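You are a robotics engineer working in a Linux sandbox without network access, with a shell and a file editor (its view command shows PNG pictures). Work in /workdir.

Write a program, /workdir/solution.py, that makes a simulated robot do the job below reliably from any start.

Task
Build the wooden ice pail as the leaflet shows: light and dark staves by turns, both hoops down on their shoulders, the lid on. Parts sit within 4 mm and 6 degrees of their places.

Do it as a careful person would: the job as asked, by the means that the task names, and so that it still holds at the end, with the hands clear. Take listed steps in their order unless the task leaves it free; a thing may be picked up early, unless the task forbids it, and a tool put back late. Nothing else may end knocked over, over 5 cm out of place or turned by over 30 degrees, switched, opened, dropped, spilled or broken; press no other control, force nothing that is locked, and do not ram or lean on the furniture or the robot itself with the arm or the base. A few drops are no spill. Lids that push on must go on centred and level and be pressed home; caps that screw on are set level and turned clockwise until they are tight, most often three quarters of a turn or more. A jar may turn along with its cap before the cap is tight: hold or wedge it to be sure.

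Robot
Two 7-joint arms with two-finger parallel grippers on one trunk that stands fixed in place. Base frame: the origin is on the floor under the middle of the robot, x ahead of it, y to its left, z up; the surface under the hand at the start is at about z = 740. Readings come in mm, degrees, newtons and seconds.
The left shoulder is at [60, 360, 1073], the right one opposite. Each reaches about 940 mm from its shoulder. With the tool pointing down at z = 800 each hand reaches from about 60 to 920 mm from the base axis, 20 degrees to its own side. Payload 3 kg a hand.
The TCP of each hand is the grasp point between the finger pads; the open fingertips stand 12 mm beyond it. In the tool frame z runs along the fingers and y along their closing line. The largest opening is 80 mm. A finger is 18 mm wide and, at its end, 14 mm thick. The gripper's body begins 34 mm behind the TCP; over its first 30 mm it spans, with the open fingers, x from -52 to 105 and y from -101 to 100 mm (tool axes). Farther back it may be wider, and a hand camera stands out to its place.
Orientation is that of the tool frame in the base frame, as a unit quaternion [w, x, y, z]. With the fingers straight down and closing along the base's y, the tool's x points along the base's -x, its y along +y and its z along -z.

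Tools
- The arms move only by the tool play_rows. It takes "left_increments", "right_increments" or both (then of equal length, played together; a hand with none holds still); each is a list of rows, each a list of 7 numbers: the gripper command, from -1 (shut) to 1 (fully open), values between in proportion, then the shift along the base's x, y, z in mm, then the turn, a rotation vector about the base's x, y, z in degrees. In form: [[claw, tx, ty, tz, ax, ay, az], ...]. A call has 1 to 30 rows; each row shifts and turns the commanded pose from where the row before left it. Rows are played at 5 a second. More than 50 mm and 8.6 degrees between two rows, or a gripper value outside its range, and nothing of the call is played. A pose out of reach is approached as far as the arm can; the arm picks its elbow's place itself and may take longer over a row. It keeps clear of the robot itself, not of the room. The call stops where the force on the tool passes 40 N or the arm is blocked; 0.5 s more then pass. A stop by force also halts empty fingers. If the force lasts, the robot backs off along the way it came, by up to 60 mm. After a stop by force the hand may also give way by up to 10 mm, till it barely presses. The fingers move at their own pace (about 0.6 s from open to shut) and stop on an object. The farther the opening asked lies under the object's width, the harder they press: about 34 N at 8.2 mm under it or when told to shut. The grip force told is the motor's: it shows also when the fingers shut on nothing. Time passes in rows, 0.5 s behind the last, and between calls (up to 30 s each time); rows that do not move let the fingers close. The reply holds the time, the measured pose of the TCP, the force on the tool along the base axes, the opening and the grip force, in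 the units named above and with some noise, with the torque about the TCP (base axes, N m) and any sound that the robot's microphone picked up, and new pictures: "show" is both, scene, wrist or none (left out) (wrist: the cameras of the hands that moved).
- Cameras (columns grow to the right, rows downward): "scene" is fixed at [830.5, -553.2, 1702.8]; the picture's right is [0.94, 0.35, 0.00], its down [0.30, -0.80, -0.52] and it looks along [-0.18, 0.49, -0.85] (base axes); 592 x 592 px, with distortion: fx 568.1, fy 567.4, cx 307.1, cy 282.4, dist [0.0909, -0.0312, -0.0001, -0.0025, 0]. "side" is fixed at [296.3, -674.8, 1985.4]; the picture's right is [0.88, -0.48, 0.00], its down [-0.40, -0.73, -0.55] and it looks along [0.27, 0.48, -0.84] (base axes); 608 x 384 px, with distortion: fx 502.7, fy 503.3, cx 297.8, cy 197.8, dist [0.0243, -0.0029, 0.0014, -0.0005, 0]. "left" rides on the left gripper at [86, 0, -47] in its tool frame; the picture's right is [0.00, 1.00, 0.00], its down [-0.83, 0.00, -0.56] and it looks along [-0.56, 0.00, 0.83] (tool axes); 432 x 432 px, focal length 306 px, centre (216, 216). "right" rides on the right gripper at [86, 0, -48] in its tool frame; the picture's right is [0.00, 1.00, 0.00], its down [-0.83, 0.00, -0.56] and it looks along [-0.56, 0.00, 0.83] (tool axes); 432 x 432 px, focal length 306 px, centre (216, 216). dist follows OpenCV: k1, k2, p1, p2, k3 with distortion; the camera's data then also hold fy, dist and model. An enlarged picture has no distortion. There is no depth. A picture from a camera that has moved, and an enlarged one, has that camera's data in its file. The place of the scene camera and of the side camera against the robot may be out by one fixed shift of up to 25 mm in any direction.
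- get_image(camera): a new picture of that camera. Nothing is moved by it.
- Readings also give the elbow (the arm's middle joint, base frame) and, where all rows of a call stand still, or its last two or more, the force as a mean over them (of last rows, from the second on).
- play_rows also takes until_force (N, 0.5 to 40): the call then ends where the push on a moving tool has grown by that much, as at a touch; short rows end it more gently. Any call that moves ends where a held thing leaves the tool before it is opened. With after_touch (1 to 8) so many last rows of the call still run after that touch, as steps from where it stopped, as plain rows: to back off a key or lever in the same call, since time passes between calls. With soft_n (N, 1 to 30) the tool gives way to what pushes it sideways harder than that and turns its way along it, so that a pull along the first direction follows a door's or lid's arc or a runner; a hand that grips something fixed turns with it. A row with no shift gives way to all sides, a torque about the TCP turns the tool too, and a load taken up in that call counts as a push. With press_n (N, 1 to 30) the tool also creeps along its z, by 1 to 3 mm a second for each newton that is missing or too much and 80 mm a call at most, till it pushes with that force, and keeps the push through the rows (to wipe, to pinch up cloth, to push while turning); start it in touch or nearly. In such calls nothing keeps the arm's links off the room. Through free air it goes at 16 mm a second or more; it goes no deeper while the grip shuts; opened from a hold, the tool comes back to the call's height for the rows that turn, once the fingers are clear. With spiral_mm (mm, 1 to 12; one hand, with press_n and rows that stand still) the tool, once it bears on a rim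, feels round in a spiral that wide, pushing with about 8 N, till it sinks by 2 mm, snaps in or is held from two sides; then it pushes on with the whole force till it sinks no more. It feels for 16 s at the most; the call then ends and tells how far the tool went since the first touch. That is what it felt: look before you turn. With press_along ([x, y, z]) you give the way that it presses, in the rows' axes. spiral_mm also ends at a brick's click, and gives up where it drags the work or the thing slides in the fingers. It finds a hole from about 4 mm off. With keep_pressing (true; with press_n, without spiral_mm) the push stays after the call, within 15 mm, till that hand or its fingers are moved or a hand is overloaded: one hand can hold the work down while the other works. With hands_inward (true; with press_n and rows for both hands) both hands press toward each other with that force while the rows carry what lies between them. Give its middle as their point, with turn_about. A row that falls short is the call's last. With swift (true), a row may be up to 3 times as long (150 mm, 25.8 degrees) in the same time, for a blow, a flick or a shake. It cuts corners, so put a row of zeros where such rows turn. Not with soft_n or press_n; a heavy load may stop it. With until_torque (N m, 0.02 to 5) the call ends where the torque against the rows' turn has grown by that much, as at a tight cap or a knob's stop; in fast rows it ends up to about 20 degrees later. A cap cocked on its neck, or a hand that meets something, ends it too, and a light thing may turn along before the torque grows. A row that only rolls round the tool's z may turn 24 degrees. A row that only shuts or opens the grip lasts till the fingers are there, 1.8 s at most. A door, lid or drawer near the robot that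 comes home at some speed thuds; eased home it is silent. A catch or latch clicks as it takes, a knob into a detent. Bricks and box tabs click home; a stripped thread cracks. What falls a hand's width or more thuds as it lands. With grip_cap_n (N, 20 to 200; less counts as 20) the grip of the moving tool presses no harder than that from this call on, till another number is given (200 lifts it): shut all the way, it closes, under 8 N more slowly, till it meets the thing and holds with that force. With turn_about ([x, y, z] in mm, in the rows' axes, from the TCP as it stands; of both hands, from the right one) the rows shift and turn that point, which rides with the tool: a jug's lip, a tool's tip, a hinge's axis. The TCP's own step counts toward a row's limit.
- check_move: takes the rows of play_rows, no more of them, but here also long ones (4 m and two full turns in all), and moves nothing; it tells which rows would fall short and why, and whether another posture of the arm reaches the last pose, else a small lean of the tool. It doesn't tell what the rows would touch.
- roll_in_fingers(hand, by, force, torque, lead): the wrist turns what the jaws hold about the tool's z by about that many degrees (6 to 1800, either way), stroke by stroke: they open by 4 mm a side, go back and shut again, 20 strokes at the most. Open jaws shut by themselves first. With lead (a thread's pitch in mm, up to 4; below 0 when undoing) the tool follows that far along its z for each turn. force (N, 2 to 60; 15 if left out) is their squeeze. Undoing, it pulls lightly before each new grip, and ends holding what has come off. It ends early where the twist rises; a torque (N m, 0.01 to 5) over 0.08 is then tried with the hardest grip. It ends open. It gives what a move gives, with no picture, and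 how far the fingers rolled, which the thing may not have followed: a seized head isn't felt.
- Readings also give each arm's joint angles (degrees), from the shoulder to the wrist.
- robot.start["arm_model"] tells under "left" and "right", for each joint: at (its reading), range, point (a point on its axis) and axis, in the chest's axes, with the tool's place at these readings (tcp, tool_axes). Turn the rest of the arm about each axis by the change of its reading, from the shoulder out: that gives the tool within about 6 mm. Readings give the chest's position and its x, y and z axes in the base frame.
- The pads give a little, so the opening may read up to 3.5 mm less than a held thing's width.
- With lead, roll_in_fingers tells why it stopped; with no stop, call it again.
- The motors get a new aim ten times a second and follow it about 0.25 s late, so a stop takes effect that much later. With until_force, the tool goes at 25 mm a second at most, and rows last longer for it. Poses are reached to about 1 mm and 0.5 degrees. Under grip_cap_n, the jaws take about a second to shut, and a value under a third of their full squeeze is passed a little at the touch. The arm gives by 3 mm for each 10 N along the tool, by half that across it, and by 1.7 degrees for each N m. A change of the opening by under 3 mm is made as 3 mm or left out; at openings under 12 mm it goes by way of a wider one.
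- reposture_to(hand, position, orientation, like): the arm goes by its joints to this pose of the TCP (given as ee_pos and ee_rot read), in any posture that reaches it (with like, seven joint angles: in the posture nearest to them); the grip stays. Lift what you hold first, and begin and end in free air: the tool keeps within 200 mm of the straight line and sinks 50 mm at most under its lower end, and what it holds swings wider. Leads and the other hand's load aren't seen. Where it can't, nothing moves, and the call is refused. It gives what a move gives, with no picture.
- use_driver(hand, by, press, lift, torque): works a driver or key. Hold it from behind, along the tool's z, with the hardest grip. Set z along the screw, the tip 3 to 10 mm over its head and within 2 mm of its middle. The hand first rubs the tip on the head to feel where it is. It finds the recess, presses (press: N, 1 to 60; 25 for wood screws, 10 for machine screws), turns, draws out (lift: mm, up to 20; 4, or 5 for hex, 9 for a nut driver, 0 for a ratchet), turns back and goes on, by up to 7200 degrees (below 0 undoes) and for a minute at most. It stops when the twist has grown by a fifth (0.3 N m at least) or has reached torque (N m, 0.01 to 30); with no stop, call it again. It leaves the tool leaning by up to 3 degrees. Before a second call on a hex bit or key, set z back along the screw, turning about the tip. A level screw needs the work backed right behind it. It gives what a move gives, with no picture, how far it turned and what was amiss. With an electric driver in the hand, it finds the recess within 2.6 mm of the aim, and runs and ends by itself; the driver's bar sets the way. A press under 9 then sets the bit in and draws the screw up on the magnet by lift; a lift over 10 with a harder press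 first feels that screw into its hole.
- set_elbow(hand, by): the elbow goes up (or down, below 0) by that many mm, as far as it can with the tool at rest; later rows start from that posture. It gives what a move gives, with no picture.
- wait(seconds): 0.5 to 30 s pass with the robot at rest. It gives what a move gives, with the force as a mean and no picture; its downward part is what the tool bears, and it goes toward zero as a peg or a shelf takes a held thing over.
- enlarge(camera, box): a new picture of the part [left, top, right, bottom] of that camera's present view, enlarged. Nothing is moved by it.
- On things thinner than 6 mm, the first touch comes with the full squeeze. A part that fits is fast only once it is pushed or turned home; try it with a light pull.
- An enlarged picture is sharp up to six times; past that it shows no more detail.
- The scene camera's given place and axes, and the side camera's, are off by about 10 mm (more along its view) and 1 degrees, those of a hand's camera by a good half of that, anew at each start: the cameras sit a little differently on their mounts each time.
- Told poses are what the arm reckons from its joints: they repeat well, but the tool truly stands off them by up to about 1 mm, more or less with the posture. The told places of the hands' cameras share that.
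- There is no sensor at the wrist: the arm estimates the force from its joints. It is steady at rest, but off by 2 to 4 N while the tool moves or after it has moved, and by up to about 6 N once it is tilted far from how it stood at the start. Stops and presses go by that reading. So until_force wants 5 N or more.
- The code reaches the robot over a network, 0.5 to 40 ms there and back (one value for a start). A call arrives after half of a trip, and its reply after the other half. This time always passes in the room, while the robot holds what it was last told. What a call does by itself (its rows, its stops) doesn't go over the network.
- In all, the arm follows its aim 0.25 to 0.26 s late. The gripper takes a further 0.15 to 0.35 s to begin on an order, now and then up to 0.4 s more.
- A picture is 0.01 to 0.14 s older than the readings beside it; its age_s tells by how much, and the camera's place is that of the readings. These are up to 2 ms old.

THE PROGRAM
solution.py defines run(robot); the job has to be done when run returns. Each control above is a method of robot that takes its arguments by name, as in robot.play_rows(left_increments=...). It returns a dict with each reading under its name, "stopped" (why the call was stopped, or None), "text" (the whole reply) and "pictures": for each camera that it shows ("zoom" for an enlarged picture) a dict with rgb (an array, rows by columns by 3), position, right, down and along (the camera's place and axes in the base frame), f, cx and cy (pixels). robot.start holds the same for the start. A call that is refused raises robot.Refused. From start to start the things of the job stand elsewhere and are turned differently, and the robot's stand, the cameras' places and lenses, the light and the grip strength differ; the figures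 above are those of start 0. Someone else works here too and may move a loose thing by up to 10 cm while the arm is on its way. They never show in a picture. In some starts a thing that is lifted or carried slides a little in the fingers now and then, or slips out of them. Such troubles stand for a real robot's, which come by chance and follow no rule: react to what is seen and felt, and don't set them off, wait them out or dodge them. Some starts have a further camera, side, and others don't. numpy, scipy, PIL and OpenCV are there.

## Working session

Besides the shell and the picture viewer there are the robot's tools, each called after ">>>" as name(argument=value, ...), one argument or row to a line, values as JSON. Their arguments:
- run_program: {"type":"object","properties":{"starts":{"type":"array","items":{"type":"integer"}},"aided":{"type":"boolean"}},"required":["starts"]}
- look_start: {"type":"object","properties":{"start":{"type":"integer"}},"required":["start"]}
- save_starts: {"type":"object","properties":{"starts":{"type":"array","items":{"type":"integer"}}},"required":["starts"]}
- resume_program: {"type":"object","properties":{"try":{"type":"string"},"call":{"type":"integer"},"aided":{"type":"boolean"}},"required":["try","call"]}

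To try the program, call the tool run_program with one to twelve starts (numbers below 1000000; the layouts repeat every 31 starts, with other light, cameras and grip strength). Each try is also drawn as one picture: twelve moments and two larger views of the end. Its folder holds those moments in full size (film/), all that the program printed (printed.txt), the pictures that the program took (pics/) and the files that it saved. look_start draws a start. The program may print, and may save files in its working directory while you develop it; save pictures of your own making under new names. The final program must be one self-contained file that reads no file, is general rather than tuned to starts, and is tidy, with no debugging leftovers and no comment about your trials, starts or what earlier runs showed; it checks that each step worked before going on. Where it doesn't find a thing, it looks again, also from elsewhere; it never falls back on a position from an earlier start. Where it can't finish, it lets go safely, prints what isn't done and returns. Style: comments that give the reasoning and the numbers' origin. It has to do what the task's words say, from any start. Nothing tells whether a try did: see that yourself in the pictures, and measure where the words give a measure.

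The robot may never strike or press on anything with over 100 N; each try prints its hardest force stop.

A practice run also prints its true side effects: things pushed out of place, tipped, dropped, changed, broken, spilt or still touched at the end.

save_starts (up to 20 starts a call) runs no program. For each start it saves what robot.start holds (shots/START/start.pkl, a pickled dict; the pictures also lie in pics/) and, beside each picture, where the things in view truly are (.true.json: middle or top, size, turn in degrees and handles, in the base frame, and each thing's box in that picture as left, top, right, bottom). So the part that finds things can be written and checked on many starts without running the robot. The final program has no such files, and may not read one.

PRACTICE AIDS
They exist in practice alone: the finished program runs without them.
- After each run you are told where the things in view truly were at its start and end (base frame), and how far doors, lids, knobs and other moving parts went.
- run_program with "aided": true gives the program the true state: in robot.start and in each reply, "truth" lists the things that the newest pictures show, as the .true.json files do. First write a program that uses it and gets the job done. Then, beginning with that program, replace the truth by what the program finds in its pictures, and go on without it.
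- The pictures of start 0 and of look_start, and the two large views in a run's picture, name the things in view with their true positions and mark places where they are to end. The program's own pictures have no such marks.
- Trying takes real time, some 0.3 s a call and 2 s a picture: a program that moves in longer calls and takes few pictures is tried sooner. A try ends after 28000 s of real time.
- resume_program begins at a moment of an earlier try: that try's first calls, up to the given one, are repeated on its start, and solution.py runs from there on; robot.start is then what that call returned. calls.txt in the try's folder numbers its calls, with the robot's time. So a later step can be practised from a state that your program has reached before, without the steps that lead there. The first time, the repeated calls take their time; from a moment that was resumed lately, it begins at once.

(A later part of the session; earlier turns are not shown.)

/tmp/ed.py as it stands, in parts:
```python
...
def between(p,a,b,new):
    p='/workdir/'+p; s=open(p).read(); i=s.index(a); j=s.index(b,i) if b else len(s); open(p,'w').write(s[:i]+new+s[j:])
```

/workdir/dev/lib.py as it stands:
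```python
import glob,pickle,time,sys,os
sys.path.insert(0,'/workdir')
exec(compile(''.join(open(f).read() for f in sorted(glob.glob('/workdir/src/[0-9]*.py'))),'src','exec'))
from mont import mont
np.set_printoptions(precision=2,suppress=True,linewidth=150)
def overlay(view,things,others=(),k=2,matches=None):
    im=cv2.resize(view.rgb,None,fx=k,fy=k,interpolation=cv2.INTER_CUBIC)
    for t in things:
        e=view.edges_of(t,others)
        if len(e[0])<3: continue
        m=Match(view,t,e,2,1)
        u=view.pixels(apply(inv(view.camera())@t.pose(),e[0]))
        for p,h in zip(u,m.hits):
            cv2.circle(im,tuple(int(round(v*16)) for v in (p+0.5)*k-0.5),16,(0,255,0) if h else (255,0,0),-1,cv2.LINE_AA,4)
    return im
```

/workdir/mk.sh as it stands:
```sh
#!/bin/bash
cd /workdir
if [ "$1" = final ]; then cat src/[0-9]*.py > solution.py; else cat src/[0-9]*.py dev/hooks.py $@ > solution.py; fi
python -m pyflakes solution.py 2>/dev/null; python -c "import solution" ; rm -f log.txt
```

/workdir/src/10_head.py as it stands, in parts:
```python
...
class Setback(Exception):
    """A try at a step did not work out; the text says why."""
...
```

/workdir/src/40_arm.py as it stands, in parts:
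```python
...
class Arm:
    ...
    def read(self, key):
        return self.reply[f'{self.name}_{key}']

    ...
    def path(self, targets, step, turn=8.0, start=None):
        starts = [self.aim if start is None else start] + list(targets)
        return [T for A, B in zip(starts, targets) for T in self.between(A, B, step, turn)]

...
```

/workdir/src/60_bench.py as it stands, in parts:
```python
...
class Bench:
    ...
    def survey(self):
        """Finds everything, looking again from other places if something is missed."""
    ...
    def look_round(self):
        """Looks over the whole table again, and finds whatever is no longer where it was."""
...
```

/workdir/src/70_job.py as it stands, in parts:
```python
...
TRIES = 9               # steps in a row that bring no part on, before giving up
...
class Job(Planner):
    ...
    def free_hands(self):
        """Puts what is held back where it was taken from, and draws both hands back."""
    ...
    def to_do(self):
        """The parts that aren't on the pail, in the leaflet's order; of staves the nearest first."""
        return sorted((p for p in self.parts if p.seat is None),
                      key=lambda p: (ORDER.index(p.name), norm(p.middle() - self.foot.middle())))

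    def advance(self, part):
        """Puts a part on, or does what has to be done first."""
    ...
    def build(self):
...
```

```bash
cd /workdir && cat src/65_plan.py src/70_job.py
```

```text
# --------------------------------------------------- choosing how to do it

# place: the part's pose to be, in the foot's frame; blockers: loose parts in the hand's way.
Plan = namedtuple('Plan', 'cost part arm grip place blockers')
# Costs are in about the worth of one degree of tilt at a hoop's lug.
BLOCKER_COST = 45.0


class Planner(Bench):
    def free_seats(self, part):
        """The places that the leaflet leaves for a part."""
        taken = defaultdict(list)
        for p in self.pail()[1:]:
            taken[p.name].append(heading(p.seat[:3, 0]))
        if part.kind == 'stave':
            turns = 90 * np.arange(4) + (45 if part.name == 'dark stave' else 0)
            turns = [t for t in turns if all(abs(wrap(t - u)) > 1 for u in taken[part.name])]
        elif part.kind.endswith('hoop'):        # lugs over light staves, and over each other
            others = taken['black hoop'] + taken['brass hoop']
            turns = others[0] + np.array([0, 180]) if others else (0, 90, 180, 270)
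        else:
            turns = np.arange(0, 360, 30)
        return seats(part.kind, turns)

    def free_spots(self, part, keep_clear):
        """Places where a part can stand on the board, away from other things and from some points."""
        radius = norm(part.shape.cloud[:, :2] - part.shape.middle[:2], axis=1).max()
        taken = np.vstack([self.cloud([t for t in self.things() if t is not part]), keep_clear])
        points = apply(self.board.pose(), grid(*[span(half - radius - 10, 12) for half in BOARD_HALF], [0]))
        room = KDTree(taken[:, :2]).query(points[:, :2])[0] - radius
        # More than 45 mm of room is of no use; then the shorter way counts.
        worth = np.minimum(room, 45) - 0.05 * norm(points - part.middle(), axis=1)
        spots = []
        for k in np.argsort(-worth):
            if room[k] > 8 and len(spots) < 8 and all(norm(points[k] - p) > 45 for p in spots):
                spots.append(points[k])
        turns = np.arange(0, 360, 60 if is_round(part.kind) else 30)
        return [inv(self.foot.pose()) @ pose(p) @ turned('z', a) @ pose(-p) @ resting(part.kind, p)
                for p in spots for a in turns]

    def gaps(self, T, opening, part, part_pose):
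        """The hand's clearance from each thing on its way straight down to T, where it grips the part."""
        hand = np.vstack([finger_boxes(opening), BODY_BOXES])
        gaps = {part: box_gap(BODY_BOXES, apply(inv(T) @ part_pose, part.shape.cloud))}
        for thing in self.things():
            if thing is not part:
                points = self.cloud([thing])
                points = points[norm(points[:, :2] - T[:2, 3], axis=1) < 170 + 1.5 * (180 - lean(T))]
                gaps[thing] = min(box_gap(hand, apply(inv(raised(T, rise)), points)) for rise in (0, 12, 28, 50, 80))
        body = apply(inv(self.board.pose()) @ T, corners_of(BODY_BOXES))
        # The leaflet leans back at about 45 degrees from 200 mm behind the board's middle.
        gaps[self.board] = min(gaps[self.board], body[:, 2].min(), 0.7 * (body[:, 2] - body[:, 0] + 200).min())
        return gaps

    def strain(self, arm, T, height):
        """How near its limits the arm is at T and straight above it; infinite if beyond them."""
        stretch = max(arm.stretch(T), arm.stretch(raised(T, height - T[2, 3])))
        room = arm.roll_room(T) if stretch < STRETCH_LIMIT + 6 else -1
        return np.inf if room < 0 else 0.6 * max(0.0, stretch - 680) + 0.5 * max(0.0, 40 - room)

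    def options(self, part, places):
        """All ways within reach to bring a part to one of the places, with their costs, the cheapest first."""
        rest, foot = part.pose(), self.foot.pose()
        top = self.cloud([t for t in self.things() if t is not part])[:, 2].max() + HEADROOM
        options = []
        for arm, grip in itertools.product(self.arms, grips(part.kind, has_fallen(rest))):
            pick, height = rest @ grip.T, top + hang(part, grip.T[:3, :3], grip.T)
            cost = grip.dislike + (self.strain(arm, pick, height) if lean(pick) > 100 else np.inf)
            cost += 0.1 * max(0.0, arm.side * (rest[1, 3] - foot[1, 3]))        # into the other arm's half
            # What has failed twice is tried another way, if there is one.
            cost += 10 * sum(norm(to_vector(inv(pick) @ T)) < 10 for T in part.tried[1:])
            for place in places if cost < np.inf else []:
                put = foot @ place @ grip.T
                extra = self.strain(arm, put, height)
                if extra < np.inf:
                    extra += 0.02 * abs(arm.angles(put)[0] - arm.angles(pick)[0])
                    if part.kind == 'black hoop':       # the leaflet has the lugs left and right
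                        extra += 15 * abs(place[0, 0])
                    options.append((cost + extra, arm, grip, place, height))
        return sorted(options, key=lambda option: option[0])

    def plan(self, part, places, blocker_cost=np.inf):
        """The way that leaves the most reach and room, or None."""
        rest, foot = part.pose(), self.foot.pose()
        loose = [p for p in self.parts if p.seat is None and p is not part]

        def judge(*clearances):
            gaps = {t: min(c[t] for c in clearances) for t in clearances[0]}
            blockers = [p for p in loose if gaps[p] < 3]
            least = min(gap for t, gap in gaps.items() if t not in blockers)
            return (np.inf if least < 1 else 2.0 * max(0.0, 6 - least)) + sum(blocker_cost for _ in blockers), blockers

        best, at_pick = Plan(np.inf, part, None, None, None, []), {}
        for cost, arm, grip, place, height in self.options(part, places):
            if cost >= best.cost:
                break
            pick, put = rest @ grip.T, foot @ place @ grip.T
            if id(grip) not in at_pick:
                at_pick[id(grip)] = self.gaps(pick, grip.coming, part, rest)
            if cost + judge(at_pick[id(grip)])[0] < best.cost:
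                extra, blockers = judge(at_pick[id(grip)], self.gaps(put, grip.leaving, part, foot @ place))
                if cost + extra < best.cost:
                    self.make_way(arm)
                    if arm.can_follow(arm.route(arm.aim, pick, height) + arm.route(pick, put, height)):
                        best = Plan(cost + extra, part, arm, grip, place, blockers)
        return best if best.arm else None

    def hand_room(self, plan, height):
        """Points of the space, up to a height over the board, that the hand needs for a plan."""
        hand = hand_shape(np.vstack([finger_boxes(plan.grip.coming), BODY_BOXES])).cloud
        points = np.vstack([apply(T @ plan.grip.T, hand) for T in (plan.part.pose(), self.foot.pose() @ plan.place)])
        return points[points[:, 2] < BOARD_Z + height]

    def work_place(self):
        """Where the pail should be slid to for all free slots to be in reach: (pose, points of the
        lane to it, parts that stand in the lane); None if it stands well enough as it is."""
        foot, needs = self.foot.pose(), []
        for stave in {p.name: p for p in self.parts if p.kind == 'stave' and p.seat is None}.values():
            arm = min(self.arms, key=lambda arm: norm(stave.middle() - arm.shoulder))
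            tools = np.array([[seat @ grip.T for grip in grips('stave') if grip.dislike < 6]
                              for seat in self.free_seats(stave)])
            needs.append((arm, np.array([tools, raised(tools, STAVE_HEIGHT + 20)])))

        def stretch(T):
            return max(arm.stretch(T @ tools).max(0).min(1).max() for arm, tools in needs)

        best = (stretch(foot) - 6, None)        # a smaller gain isn't worth the handling
        if best[0] < 694:
            return None
        options = []
        for x, y, turn in grid(np.arange(-200, 1, 8), span(64, 8), span(25, 5)):
            T = pose((x, y, 0)) @ foot @ turned('z', turn)
            options.append((max(stretch(T), 686.0) + 0.04 * np.hypot(x, y) + 0.08 * abs(turn), T))
        trees = {t: KDTree(self.cloud([t])[:, :2]) for t in self.things() if t not in self.pail()}
        for cost, T in sorted(options, key=lambda option: option[0]):
            if cost >= best[0]:
                break
            way = np.linspace(foot[:3, 3], T[:3, 3], 12)
            # The foot's corners reach out 75 mm, and a finger on a stave 87 mm.
            blockers = [t for t, tree in trees.items()
                        if tree.query(way[:, :2])[0].min() < (80 if t is self.board else 92)]
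            cost += sum(np.inf if t.kind in ('board', 'stave') else 12.0 for t in blockers)
            if cost < best[0]:
                best = (cost, (T, np.vstack([p + circle(92, 0) for p in way]), blockers))
        return best[1]


# ---------------------------------------------------------------- the job

ORDER = ('light stave', 'dark stave', 'black hoop', 'brass hoop', 'liner', 'drain plate', 'lid')
TRIES = 9               # steps in a row that bring no part on, before giving up
LOOK_HEIGHT = 75.0      # from this far above a grip, the part is in the middle of the picture


def way_in(kind):
    """Offsets from a part's seat (in its own axes): where it is measured above the pail, and
    where it is lined up once more, just short of the tightest place."""
    if kind == 'stave':
        # 6 mm further out, its bevelled sides clear the neighbours by 2.3 mm.
        return (6, 0, STAVE_HEIGHT + 16), (6, 0, FOOT_TOP - GROOVE_FLOOR + 5)
    if kind == 'black hoop':        # it has to pass the upper shoulder, with 0.6 mm to spare
        return (0, 0, STAVE_HEIGHT - LOWER_SHOULDER + 26), (0, 0, UPPER_SHOULDER - LOWER_SHOULDER + 4)
    depth = {'brass hoop': STAVE_HEIGHT - UPPER_SHOULDER + 1, 'liner': PAIL_TOP - FOOT_TOP,
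             'drain plate': LINER_HEIGHT - LINER_FLOOR, 'lid': LID_PLUG}[kind]
    return (0, 0, depth + 26), (0, 0, depth + 4)


class Job(Planner):
    # ---- taking and letting go

    def take(self, plan):
        """Brings open fingers down round the part and shuts them.  False if the part turns
        out to stand a little elsewhere, and the plan has to be made anew."""
        part, arm, grip = plan.part, plan.arm, plan.grip
        planned, views = part.pose(), []
        above = planned @ grip.T
        above = raised(above, max(LOOK_HEIGHT, self.safe_height(arm, above) - above[2, 3]))
        # Someone may have moved it, so it is measured again: from 45 mm aside, where a
        # stave shows its face, and from just above.
        self.travel(arm, min((above @ pose((0, y, 0)) for y in (45, -45)), key=arm.stretch))
        arm.jaws(grip.coming)
        for rise in (30.0, 0.0):
            if not self.look_at(arm, part, views):
                raise Setback(f'the {part.name} is not where it was')
            if max(misfit(part.kind, planned, part.pose())) > 6:
                return False
            if rise:
                arm.move(part.pose() @ inv(planned) @ above)
            if not arm.feel(raised(part.pose() @ grip.T, rise), 10, 5.0):
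                raise Setback(f'the hand met something on its way down to the {part.name}')
        arm.jaws(0)
        part.tried.append(arm.aim)
        part.put(inv(arm.at) @ part.pose(), PADS, arm.node)
        arm.held, arm.grip, part.seat = part, grip, None
        if not arm.holds():
            self.let_go(arm)
            raise Setback(f'the fingers missed the {part.name}')
        return True

    def carry(self, arm, T):
        """Lifts the held part clear, slowly at first, and takes it to a tool pose."""
        if not arm.feel(raised(arm.aim, 18), 15, 3.0):
            raise Setback(f'the {arm.held.name} did not come up: {arm.stopped}')
        arm.move(self.clear_above(arm), step=25.0)
        self.travel(arm, T)

    def tool_for(self, arm, place, offset=(0, 0, 0)):
        """The tool pose that puts the held part at an offset from a place."""
        return self.foot.pose() @ place @ pose(offset) @ inv(arm.held.node.T)

    def let_go(self, arm):
        arm.held.put(arm.held.pose(), LOOSE)
        arm.held = None
        arm.jaws(arm.grip.leaving)
        arm.feel(raised(arm.aim, 25), 10, 5.0)

    def free_hands(self):
        """Puts what is held back where it was taken from, and draws both hands back."""
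        for arm in self.arms:
            part = arm.held
            if part and arm.width() > 1.0:
                try:
                    arm.feel(self.clear_above(arm), 20, 5.0)
                    self.travel(arm, raised(part.tried[-1], 45))
                    arm.put_down(part.tried[-1], 15)
                except Setback as setback:
                    print(f'While putting the {part.name} back: {setback}')
            if part and arm.width() > 1.0:
                self.let_go(arm)
            elif part:          # it has fallen, and is looked for under the hand first
                T = part.pose()
                part.put(pose((*T[:2, 3], BOARD_Z), rot('z', heading(T[:3, 0]))), LOOSE)
                arm.held = None
            arm.feel(self.clear_above(arm), 20, 5.0)
        for arm in self.arms:
            self.park(arm)

    # ---- putting a part on the pail

    def measure(self, arm, held_too):
        """Measures the pail from the working hand, and perhaps the held part against it."""
        part = arm.held
        arm.settle()
        if not arm.holds():
            raise Setback(f'the {part.name} has slipped out')
        points = self.cloud(self.pail() + [part])
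        views = [arm.picture(points, 6)]
        if not self.see_pail(views):
            raise Setback('the pail is not where it was')
        if held_too:
            views += filter(None, [self.watch(arm, points)])
            if not self.see_held(arm, views):
                raise Setback(f'the {part.name} is not seen in the fingers')

    def lower(self, arm, place):
        """Brings the held part down from above the pail; True if it comes to bear at its seat's height."""
        kind = arm.held.kind
        high, low = way_in(kind)
        self.measure(arm, True)
        arm.move(self.tool_for(arm, place, high))
        if not arm.feel(self.tool_for(arm, place, low), 8, 5.0):
            return False
        # Low down, a stave is hidden by its neighbours, and only the pail can be measured.
        self.measure(arm, kind != 'stave')
        if not all(arm.feel(self.tool_for(arm, place, offset), 8, 1.5) for offset in (low, (0, 0, low[2]))):
            return False
        # Slowly past the mouth, and onto the seat with about 7 N.
        height = low[2]
        for stop, step in ((height - 10, 1.5), (3.0, 5.0), (-5.0, 1.0)):
            if stop < height and not arm.feel(self.tool_for(arm, place, (0, 0, stop)), 7, step):
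                break
            height = min(height, stop)
        arm.ease()
        return arm.holds() and abs(arm.at[2, 3] - self.tool_for(arm, place)[2, 3]) < 1.8

    def withdraw(self, arm, place):
        """Takes the held part back up the way it came."""
        if not arm.holds():
            raise Setback(f'the {arm.held.name} has slipped out')
        for offset in way_in(arm.held.kind)[::-1]:
            T = self.tool_for(arm, place, offset)
            rise = T[2, 3] - arm.aim[2, 3]
            if rise > 0 and not (arm.feel(raised(arm.aim, rise), 15, 5.0) and arm.feel(T, 15, 2.0)):
                raise Setback(f'the {arm.held.name} is stuck')

    def inspect(self, part, place):
        """Looks at the pail from both sides, and counts the part as seated only if it is seen there."""
        for arm in self.arms:
            self.park(arm)
        points = self.cloud(self.pail() + [part])
        self.arms[0].settle()
        views = [self.arms[0].picture(points, 10)]
        if not self.see_pail(views):
            raise Setback('the pail is not where it was')
        views += filter(None, [self.watch(self.arms[0], points)])
        part.put(place, PLACED, self.foot.node)
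        rivals = scan(views, part.shape, [part.pose()], grid(span(6, 1.5), span(6, 1.5), np.arange(0, 50, 1.5)), 1.5,
                      [t for t in self.things() if t is not part])
        score = self.refit(views, part, rivals, PLACED)
        off, angle = misfit(part.kind, place, part.node.T)
        if score < SURE or off > 2.5 or angle > 3.0:        # well inside the 4 mm and 6 degrees allowed
            part.put(part.pose(), LOOSE)
            raise Setback(f'the {part.name} is not seen in its place')
        part.seat = place
        if self.unseat_missing(views):
            raise Setback('a part has come off the pail')

    def add(self, plan):
        arm, place = plan.arm, plan.place
        if self.take(plan):
            self.carry(arm, self.tool_for(arm, place, way_in(plan.part.kind)[0]))
            for _ in range(3):
                if self.lower(arm, place):
                    self.let_go(arm)
                    self.inspect(plan.part, place)
                    return
                self.withdraw(arm, place)
            raise Setback(f'the {plan.part.name} does not go in')

    # ---- making room and reach

    def set_aside(self, part, keep_clear=np.zeros((0, 3))):
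        """Stands a part upright on a free spot of the board."""
        plan = self.plan(part, self.free_spots(part, keep_clear))
        if not plan:
            raise Setback(f'no way to move the {part.name}')
        arm = plan.arm
        if self.take(plan):
            self.carry(arm, self.tool_for(arm, plan.place, (0, 0, 40)))
            arm.settle()
            # A stave stands only if it is let go within 5 degrees of upright.
            if part.kind == 'stave':
                points = self.cloud([part])
                self.see_held(arm, [arm.picture(points, 15), self.from_other(arm, points)])
                arm.move(self.tool_for(arm, plan.place, (0, 0, 40)))
            arm.put_down(self.tool_for(arm, plan.place, (0, 0, -6)), 16)
            self.let_go(arm)
            self.park(arm)

    def draw_pail(self, target):
        """Slides the pail into easy reach by a stave that stands in its groove."""
        stave = min(self.pail()[1:], key=lambda p: p.middle()[0])
        place, plan = stave.seat, self.plan(stave, [stave.seat])
        if not plan:
            raise Setback('no way to take hold of the pail')
        arm, taken = plan.arm, self.take(plan)
        for _ in range(3 if taken else 0):
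            # The stave is raised 1.5 mm, so that it doesn't press the foot onto the board.
            arm.feel(raised(arm.aim, 1.5), 15, 1.5)
            arm.feel(target @ place @ pose((0, 0, 1.5)) @ inv(stave.node.T), 15, 3.0)
            self.foot.put(stave.pose() @ inv(place), STANDING)
            self.measure(arm, False)
            # The foot trails a little, so the stave is stood straight in it again.
            arm.put_down(self.tool_for(arm, place, (0, 0, -3)), 4.5)
            stave.tried = [arm.aim]
            if max(misfit('foot', target, self.foot.pose())) < 5:
                break
        if taken:
            self.let_go(arm)
        self.inspect(stave, place)

    # ---- the leaflet's steps

    def to_do(self):
        """The parts that aren't on the pail, in the leaflet's order; of staves the nearest first."""
        return sorted((p for p in self.parts if p.seat is None),
                      key=lambda p: (ORDER.index(p.name), norm(p.middle() - self.foot.middle())))

    def advance(self, part):
        """Puts a part on, or does what has to be done first."""
        places = self.free_seats(part)
        for place in places:
            if max(misfit(part.kind, self.foot.pose() @ place, part.pose())) < 3:     # it has dropped right in
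                return self.inspect(part, place)
        if has_fallen(part.pose()):
            return self.set_aside(part)
        # The far slots are beyond reach where the foot stands at first.
        better = self.work_place() if part.kind == 'stave' and self.pail()[1:] else None
        if better:
            target, lane, blockers = better
            return self.set_aside(blockers[0], lane) if blockers else self.draw_pail(target)
        plan = self.plan(part, places, BLOCKER_COST)
        if not plan:
            return self.set_aside(part)
        if plan.blockers:
            return self.set_aside(plan.blockers[0], self.hand_room(plan, STAVE_HEIGHT + 10))
        return self.add(plan)

    def build(self):
        self.survey()
        fewest, tries, trouble = len(self.parts), 0, 'no headway'
        while self.to_do():
            if len(self.to_do()) < fewest:
                fewest, tries = len(self.to_do()), 0
            tries += 1
            if tries > TRIES:
                raise Setback(trouble)
            try:
                self.advance(self.to_do()[0])
            except Setback as setback:
                trouble = str(setback)
                print(f'Looking round and trying again: {trouble}')
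                self.free_hands()
                self.look_round()


def run(robot):
    job = Job(robot)
    try:
        job.build()
        print('The pail is built.')
    except Setback as setback:
        print(f'Not finished: {setback}.  Still to go on:', ', '.join(p.name for p in job.to_do()))
        job.free_hands()
```

```bash
cd /workdir && cat dev/hooks.py dev/fake.py dev/t4.py; cat rs.sh m.py; ls dev; nproc
```

```text
# ======== DEV HOOKS ========
import pickle, time as _time, traceback, os, functools
np.set_printoptions(precision=2, suppress=True, linewidth=170)
_T0 = _time.time(); _LOG = open('log.txt', 'w'); _N = [0]; _J = [None]; _DEPTH = [0]
def note(*a):
    r = _J[0].arms[0].robot
    print(f'[{r.n:4d} t{r.t:6.1f}]' + ' ' * _DEPTH[0], *a, file=_LOG, flush=True)
class Rec:
    def __init__(s, r): s.r = r; s.start = r.start; s.Refused = r.Refused; s.n = 0; s.t = 0; s.truth = None; s.pics = []; s.elbow = 0; s.relbow = 0
    def __getattr__(s, n):
        f = getattr(s.r, n)
        def g(**k):
            s.n += 1
            try: o = f(**k)
            except s.Refused as e: note('REFUSED', n, str(e)[:300]); raise
            s.t = o.get('time', s.t) or s.t
            if 'left_elbow' in o: s.elbow = max(s.elbow, o['left_elbow'][1]); s.relbow = min(s.relbow, o['right_elbow'][1])
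            if o.get('truth'): s.truth = o['truth']
            if n in ('get_image', 'enlarge'): s.pics.append((s.n, list(o['pictures'].values())[0]))
            if o.get('stopped'):
                h = 'left' if 'left_increments' in k else 'right'
                note('STOP', o['stopped'][10:75], o.get(h + '_contact_force'), o.get(h + '_ee_pos'), 'w', o.get(h + '_grip_width'), *([o.get(h + '_elbow'), o.get(h + '_joint angles')] if 'asked' not in o['stopped'] else []), [l for l in o['text'].split('\n') if 'sound' in l or 'heard' in l])
            elif n == 'check_move' and 'every row' not in o['text']: note('check', o['text'][:200].replace('\n', ' '))
            elif 'text' in o and n == 'play_rows':
                ex = [l for l in o['text'].split('\n') if any(w in l for w in ('sound', 'heard', 'short'))]
                if ex: note('TEXT', ex)
            return o
        return g
_CASES = []
def _overlay(view, things, others, tag, n):
    j = _J[0]; r = j.arms[0].robot; arm = [a for a in j.arms if a.mount is view.mount][0]
    _CASES.append(dict(n=n, tag=tag, pic=view.index, tool=view.tool.T.copy(), mount=view.mount.T.copy(), arm=arm.name, width=arm.width(), subject=j.things().index(things[0]),
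                       things=[(t.name, t.kind, t.pose().copy(), t.seat) for t in j.things()]))
    k = 1.5
    im = cv2.resize(view.rgb, None, fx=k, fy=k, interpolation=cv2.INTER_CUBIC)
    for t in things:
        e = view.edges_of(t, others)
        if len(e[0]) < 3: continue
        m = Match(view, t, e, 2, 1)
        u = view.pixels(apply(inv(view.camera()) @ t.pose(), e[0]))
        for p, h in zip(u, m.hits):
            cv2.circle(im, tuple(int(round(v * 16)) for v in (p + 0.5) * k - 0.5), 14, (0, 255, 0) if h else (255, 0, 0), -1, cv2.LINE_AA, 4)
    cv2.imwrite(f'o{n:04d}_{tag}.jpg', im[::-1, ::-1, ::-1], [cv2.IMWRITE_JPEG_QUALITY, 85])
def _v(T): return to_vector(T)
def _wrap(cls, name, after=None, before=None):
    if not hasattr(cls, name): return
    f = getattr(cls, name)
    @functools.wraps(f)
    def g(self, *a, **k):
        if before: before(self, *a, **k)
        _DEPTH[0] += 1
        try: r = f(self, *a, **k)
        except Setback as e:
            if not getattr(e, 'noted', 0): note('SETBACK in', name, e, _sups()); e.noted = 1; _flush(_J[0], _J[0].things(), 'fail') if _J[0].things() else 0
            raise
        finally: _DEPTH[0] -= 1
        if after: after(self, r, *a, **k)
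        return r
    setattr(cls, name, g)
_last = {}
_pic = Arm.picture
def _picture(self, *a, **k):
    v = _pic(self, *a, **k); v.index = len(self.robot.pics) - 1; _last.setdefault('views', []).append((self.robot.n, v)); return v
Arm.picture = _picture
_sup = support
def support(*a, **k):
    r = _sup(*a, **k); _last.setdefault('sup', []).append(round(float(r), 2)); return r
def _sups():
    s = _last.pop('sup', []); return s if len(s) < 9 else s[:4] + ['..'] + s[-4:]
def _after_measure(s, r, arm, held_too):
    p = arm.held; place = _last['place']
    note('meas', held_too, 'off', _v(inv(s.foot.pose() @ place) @ p.pose()), 'inhand', _v(p.node.T @ inv(_last['grip0'])), 'foot', _v(s.foot.pose())[[0, 1, 2, 5]], _sups(), 'F', arm.read('contact_force'))
    _flush(s, [p] + s.pail(), 'meas')
def _flush(s, things, tag):
    for n, v in _last.pop('views', []): _overlay(v, things, s.things(), tag, n)
def _after_look(s, r, arm, part, views):
    note('look', part.name, r, _v(part.pose()), _sups())
    _flush(s, [part], 'look')
def _after_lift(s, r, plan):
    arm, part = plan.arm, plan.part
    if not r: return note('take: moved')
    note('took', part.name, 'w', arm.width(), 'f', arm.read('finger_force'), 'inhand', _v(part.node.T @ inv(_last['grip0'])), _sups(), 'F', arm.read('contact_force'))
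    _flush(s, [part], 'took')
def _after_inspect(s, r, part, place):
    note('inspect', part.name, _v(inv(s.foot.pose() @ place) @ part.pose()), 'foot', _v(s.foot.pose())[[0, 1, 2, 5]], _sups())
    _flush(s, [part] + [p for p in s.pail() if p is not part], 'insp')
def _after_lower(s, r, arm, place):
    note('lower', r, 'off', _v(inv(s.foot.pose() @ place) @ arm.held.pose()), 'F', arm.read('contact_force'), arm.read('wrist_torque'))
def _after_plan(s, r, part, places, *a):
    if not r: note('plan none', part.name); return
    arm, grip, place = r.arm, r.grip.T, r.place; _last['grip0'] = inv(grip); _last['place'] = place
    pick, put = part.pose() @ grip, s.foot.pose() @ place @ grip
    note('plan', part.name, arm.name, 'cost %.1f' % r.cost, 'slot %.0f' % heading(place[:3, 0]), (s.foot.pose() @ place)[:2, 3], 'yaw %.0f>%.0f' % (arm.angles(pick)[0], arm.angles(put)[0]), 'tilt %.0f>%.0f' % (180 - lean(pick), -arm.angles(put)[1][1]), 'stretch %.0f %.0f' % (arm.stretch(pick), arm.stretch(put)), [b.name for b in r.blockers])
def _after_survey(s, r):
    for t in s.things(): note(t.name, _v(t.pose()))
    _flush(s, s.things(), 'survey')
def _checkpoint(s, part):
    robots = [a.robot for a in s.arms]; replies = [a.reply for a in s.arms]
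    for a in s.arms: a.robot = a.reply = None
    state = {'mounts': [a.mount.T for a in s.arms], 'claws': [a.claw for a in s.arms], 'things': [(t.name, t.kind, t.node.T, t.seat) for t in s.things()]}
    for a, r, q in zip(s.arms, robots, replies): a.robot, a.reply = r, q
    pickle.dump(state, open(f'state{robots[0].n:04d}.pkl', 'wb'))
    note('=== add', part.name)
_wrap(Job, 'measure', _after_measure); _wrap(Job, 'look_at', _after_look); _wrap(Job, 'take', _after_lift); _wrap(Job, 'carry'); _wrap(Job, 'add'); _wrap(Job, 'draw_pail', None, lambda s, T: note('draw to', _v(T), 'from', _v(s.foot.pose()))); _wrap(Job, 'set_aside', lambda s, r, p, *a: (note('set aside', p.name, _v(p.pose()), _sups()), _flush(s, [p], 'aside'))); _wrap(Job, 'free_hands', lambda s, r: note('hands free')); _wrap(Job, 'look_round', _after_survey); _wrap(Job, 'inspect', _after_inspect); _wrap(Job, 'reach_for'); _wrap(Job, 'plan', _after_plan)
_wrap(Job, 'survey', _after_survey); _wrap(Job, 'advance', None, _checkpoint)
_wrap(Job, 'calibrate', lambda s, r: note('calib', r, [_v(inv(TOLD_MOUNT) @ a.mount.T) for a in s.arms], _v(s.foot.pose()), _sups()))
_wrap(Job, 'find_foot', lambda s, r, v: note('foot', r and _v(r.pose()), _sups()))
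_wrap(Job, 'find_board', lambda s, r, v: note('board', r and _v(r.pose()), _sups()))
_wrap(Job, 'find_staves', lambda s, r, v: note('staves', r, _sups()))
_wrap(Job, 'find', lambda s, r, p, *a, **k: note('find', p.name, r, _v(p.pose()), sorted(_last.pop('sup', []))[::-1][:6]))
_wrap(Job, 'lower', _after_lower)
_wrap(Arm, 'reposture', lambda s, r, *a: _last.setdefault(s.name, note('parked', r, s.read('joint angles'), s.read('elbow')) or 1) if s.name not in _last or not r else 0)
_wrap(Job, 'see_held', lambda s, r, arm, v: note('held', r, _v(arm.held.node.T @ arm.grip.T)) if arm.grip.width > 40 else 0)
_wrap(Job, 'find_on_pail', lambda s, r, p, v: note('on pail', p.name, r, _v(p.pose()), _sups()))
def _parts_support(s, views):
    ms = pair_up(list(itertools.product(views, s.pail()[1:])), s.things(), 2, 1)
    note('PARTS', ' '.join('%s %.2f/%d' % (p.name[:2], _sup(ms, p), sum(m.share.sum() for m in ms if m.thing is p)) for p in s.pail()[1:]))
_wrap(Job, 'unseat_missing', lambda s, r, v: _last.pop('sup', 0), _parts_support)
_init = Job.__init__
def _job_init(self, robot):
    _J[0] = self; _init(self, robot)
Job.__init__ = _job_init
_run = run
def run(robot):
    r = Rec(robot)
    try: _run(r)
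    except Exception: traceback.print_exc(); note(traceback.format_exc())
    finally:
        pickle.dump(r.pics, open('pics.pkl', 'wb')); pickle.dump(_CASES, open('cases.pkl', 'wb'))
        print('calls', r.n, 'pics', len(r.pics), 'robot time', r.t, 'real %.0f' % (_time.time() - _T0), 'cpu %.0f' % _time.process_time(), 'elbows', r.elbow, r.relbow)
exec(open('/workdir/dev/lib.py').read())
import json
class Fake:
    class Refused(Exception): pass
    start=pickle.load(open('/workdir/shots/0/start.pkl','rb'))
def job_from_state(f):
    s=Job(Fake()); st=pickle.load(open(f,'rb'))
    for a,T in zip(s.arms,st['mounts']): a.mount.T=T
    ts=[Part(n,k,T) for n,k,T,seat in st['things']]
    s.board,s.foot,s.parts=ts[0],ts[1],ts[2:]
    for t,(n,k,T,seat) in zip(ts,st['things']):
        t.seat=seat
        if seat is not None: t.put(seat,SEATED,s.foot.node)
    return s
Bench.make_way=lambda s,a:None
Arm.can_follow=lambda s,t:True
def truth(n):
    out={}
    for f in glob.glob(f'/workdir/shots/{n}/**/*.true.json',recursive=True):
        d=json.load(open(f)); d=d if isinstance(d,list) else d['things']
        for t in d:
            if 'centre' in t: out[(t['name'],round(t['centre'][0]),round(t['centre'][1]))]=t
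    return list(out.values())
def job_from_truth(n):
    s=Job(Fake()); ts=truth(n)
    L=sorted([t for t in ts if t['name']=='light stave'],key=lambda t:t['centre'][1]); yaw=L[0]['yaw']+90
    B=pose((*L[0]['centre'][:2],BOARD_Z),rot('z',yaw))@pose((115.5,-105,0))
    s.board=Part('board','board',B)
    for k,h in enumerate(HOLDERS): s.parts.append(Part('light stave' if k<4 else 'dark stave','stave',B@pose(h+(6.5,0,0),rot('z',180))))
    names={'pail foot':'foot','black hoop':'black hoop','brass hoop':'brass hoop','steel liner':'liner','drain plate':'drain plate','pail lid':'lid'}
    for t in ts:
        if t['name'] in names:
            k=names[t['name']]; y=t['yaw'] if k!='foot' else 15+wrap(t['yaw']-15,45)
            p=Part(k,k,pose((*t['centre'][:2],BOARD_Z),rot('z',y)))
            if k=='foot': s.foot=p
            else: s.parts.append(p)
    assert len(s.parts)==13,(n,len(s.parts))
    for a in s.arms: a.at=a.aim=pose((500,-330*a.side,1090),tool_axes(40*a.side,28))
    return s
exec(open('/workdir/dev/fake.py').read())
def sim(n,seed=None):
    s=job_from_truth(n); out=[]
    if seed is not None:
        rng=np.random.default_rng(seed); p=rng.choice([s.foot]+s.parts[8:])
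        for _ in range(200):
            d=rng.uniform(50,100)*direction(rng.uniform(0,360)); T=pose(d)@p.pose()@turned('z',rng.uniform(-10,10))
            c=apply(T,p.shape.cloud)[::7]; o=s.cloud([t for t in s.things() if t is not p])[::3]
            if abs(apply(inv(s.board.pose()),T[:3,3])[:2]/(BOARD_HALF-35)).max()<1 and T[0,3]<900 and min(norm(o[:,:2]-q[:2],axis=1).min() for q in c)>8: p.put(T,LOOSE); out.append(f'[{p.name} {d[:2].round()}]'); break
    for _ in range(30):
        if not s.to_do(): break
        part=s.to_do()[0]
        def aside(p,keep=np.zeros((0,3))):
            pl=s.plan(p,s.free_spots(p,keep))
            if not pl: out.append('NO ASIDE '+p.name); return False
            p.put(s.foot.pose()@pl.place,LOOSE); out.append('<%s %.0f %.0f c%.0f>'%(p.name,*p.middle()[:2],pl.cost)); return True
        b=s.work_place() if part.kind=='stave' and s.pail()[1:] else None
        if b:
            if b[2]:
                if aside(b[2][0],b[1]): continue
                break
            T=b[0]; s.foot.put(T,STANDING); out.append('(%.0f %.0f %.0f)'%(*T[:2,3],heading(T[:3,0]))); continue
        pl=s.plan(part,s.free_seats(part),BLOCKER_COST)
        if not pl or pl.blockers:
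            if (aside(pl.blockers[0],s.hand_room(pl,120)) if pl else aside(part)): continue
            break
        part.put(pl.place,SEATED,s.foot.node); part.seat=pl.place
        out.append('%.0f'%pl.cost+('' if part.kind=='stave' else pl.arm.name[0])+('@%.0f'%heading(pl.place[:3,0]) if 'hoop' in part.kind else ''))
    return out+['FAIL']*bool(s.to_do())
if __name__=='__main__':
    for n in range(int(sys.argv[1]),31,2): print(n,*sim(n,None if len(sys.argv)<3 else n+100*int(sys.argv[2])),flush=True)
#!/bin/bash
# rs.sh RUN CALL [extra]
cd /workdir; f=$(printf "/workdir/runs/$1/state%04d.pkl" $2)
python - "$f" <<'PY'
import sys,pickle,base64
b=base64.b64encode(open(sys.argv[1],'rb').read()).decode()
s=open('/workdir/dev/resume_t.py').read().replace("pickle.load(open('STATEFILE', 'rb'))",f"pickle.loads(__import__('base64').b64decode('{b}'))")
open('/workdir/dev/resume.py','w').write(s)
PY
./mk.sh dev/resume.py $3
import sys,glob; sys.path.insert(0,'/workdir')
from mont import *
run=sys.argv[1]; cols=int(sys.argv[2]); sz=int(sys.argv[3])
fs=[(glob.glob(f'/workdir/runs/{run}*/o{int(n):04d}_*.jpg') or glob.glob(f'/workdir/runs/{run}*/pics/{int(n):03d}_*.png'))[0] if n.isdigit() else glob.glob(f'/workdir/runs/{run}*/{n}*')[0] for n in sys.argv[4:]]
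mont([np.array(Image.open(f).convert('RGB')) for f in fs],cols,'/workdir/v/a.png',size=(sz,sz),labels=sys.argv[4:])
ex1.py
ex2.py
ex3.py
exlib.py
exp_hoop.py
fake.py
fit2.py
fit3.py
fitdim.py
foot.pkl
hooks.py
lib.py
reach.py
resume.py
resume_t.py
t1.py
t2.py
t3.py
t4.py
t5.py
vis0.py
x.py
2
```

```bash
cd /workdir && ./mk.sh && (python dev/t4.py 0 > /tmp/a0.txt & python dev/t4.py 1 > /tmp/a1.txt; wait); sort -n /tmp/a0.txt /tmp/a1.txt
```

```text
0 2 (706 -20 0) 2 4 24 1 1 11 11 34l@0 8r@180 8l 3r 4r
1 0 (698 56 25) 1 2 5 0 1 20 10 35l@-90 10r@-90 8l 6r 12r
2 0 (713 -19 4) 2 9 17 1 1 14 10 18l@-90 8r@90 19l 3r 4r
3 0 (701 -23 -2) 2 4 16 1 1 14 10 19l@-90 10r@90 8l 3r 5r
4 6 (701 -62 7) 0 16 28 1 1 3 6 35l@0 9r@180 8l 3r 4r
5 6 (703 -47 4) 0 11 20 1 1 5 6 35l@180 9r@180 11l 3r 4r
6 9 (696 -70 10) 0 19 18 1 1 2 5 20l@90 11r@-90 20l 3r 12r
7 5 (698 -42 1) 2 8 28 1 1 5 4 35l@0 8r@0 8l 3r 4r
8 2 (706 -20 0) 2 4 18 1 1 11 11 21l@90 10r@90 18l 3r 7r
9 0 (703 -5 4) 2 4 13 1 1 14 10 19l@90 8r@-90 8l 3r 8r
10 1 (714 -24 5) 2 11 18 1 1 13 10 35l@0 9r@0 8l 3r 7r
11 6 (722 -30 10) 0 16 30 1 1 11 8 33l@180 9r@180 8l 3r 4r
12 7 (695 -21 -5) 0 4 18 1 1 11 11 <liner 826 152 c0> 21l@-90 10r@90 8l 3r 4r
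13 0 (725 -22 10) 4 15 18 1 1 13 10 34l@0 10r@180 8l 3r 6r
14 0 (714 85 22) (714 85 32) 1 3 3 0 (682 85 32) 2 21 20 19l@90 9r@-90 8l 8r 24r
15 7 (731 -49 14) 0 27 27 1 1 11 7 33l@0 9r@180 8l 3r 5r
16 2 (735 -17 16) 2 23 27 1 1 15 10 34l@180 8r@-0 8l 4r 8r
17 7 (700 -49 4) 0 11 20 1 1 4 5 33l@0 8r@0 14l 3r 4r
18 2 (706 -20 0) 2 4 24 1 1 11 11 <liner 836 -16 c21> 21l@-90 10r@90 21r 3r 7r
19 2 (712 -24 3) 2 10 26 1 1 12 10 33l@180 8r@180 8l 3r 4r
20 5 (733 4 24) 0 18 10 0 1 18 10 34l@0 10r@180 8l 8r 8r
21 0 (701 -14 1) 2 4 15 1 1 13 10 <liner 820 167 c1> 20l@90 9r@90 8l 3r 8r
22 7 (724 11 31) 1 18 10 0 2 14 13 34l@0 8r@180 8l 6r 4r
23 0 (721 1 15) 2 11 13 1 1 18 10 21l@-90 10r@90 13l 3r 11r
24 0 (706 -1 8) 2 4 14 1 1 14 10 19l@90 10r@90 8l 3r 10r
25 0 (698 56 25) 1 2 5 0 1 20 10 21l@-90 8r@90 8l 6r 12r
26 2 (706 -20 0) 2 4 18 1 1 11 11 18l@-90 9r@90 14l 3r 7r
27 0 (707 48 28) 1 4 5 0 1 22 18 20l@-90 11r@90 8l 8r 12r
28 7 <drain plate 766 200 c1> (716 -20 5) 0 11 18 1 1 13 10 <drain plate 898 236 c25> 20l@-90 8r@90 20l 29l 4r
29 2 (725 -20 10) 2 14 26 1 1 13 10 35l@0 12r@0 8l 3r 8r
30 3 (732 18 27) 1 17 14 0 1 18 10 19l@-90 16r@90 9l 10r 25r
```

```bash
cd /workdir && cat /tmp/ed.py && python - <<'E'
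import sys; sys.path.insert(0,'/tmp')
from ed import *
between('src/70_job.py','    def build(self):','ZZZ','') if 0 else None
s=open('src/70_job.py').read()
i=s.index('    def build(self):')
s=s[:i]+'''    def build(self):
        self.survey()
        fewest, tries, trouble = len(self.parts), 0, None
        while self.to_do():
            if len(self.to_do()) < fewest:
                fewest, tries = len(self.to_do()), 0
            tries += 1
            if tries > TRIES:
                raise Setback(trouble or 'no headway')
            try:
                if trouble:
                    self.free_hands()
                    self.look_round()
                    trouble = None
                self.advance(self.to_do()[0])
            except Setback as setback:
                trouble = str(setback)
                print(f'Setback: {trouble}.')


def run(robot):
    job = Job(robot)
    try:
        job.build()
        print('The pail is built.')
    except (Setback, robot.Refused) as trouble:
        print(f'Not finished: {trouble}.  Not on the pail:', ', '.join(p.name for p in job.to_do()) or 'any part')
        try:
            job.free_hands()
        except (Setback, robot.Refused) as trouble:
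            print(f'The hands could not be drawn back: {trouble}.')
'''
open('src/70_job.py','w').write(s)
E
./mk.sh
```

```text
def sub(p,a,b):
    p='/workdir/'+p; s=open(p).read(); assert s.count(a)==1,(p,s.count(a),a); open(p,'w').write(s.replace(a,b))
def between(p,a,b,new):
    p='/workdir/'+p; s=open(p).read(); i=s.index(a); j=s.index(b,i) if b else len(s); open(p,'w').write(s[:i]+new+s[j:])
```

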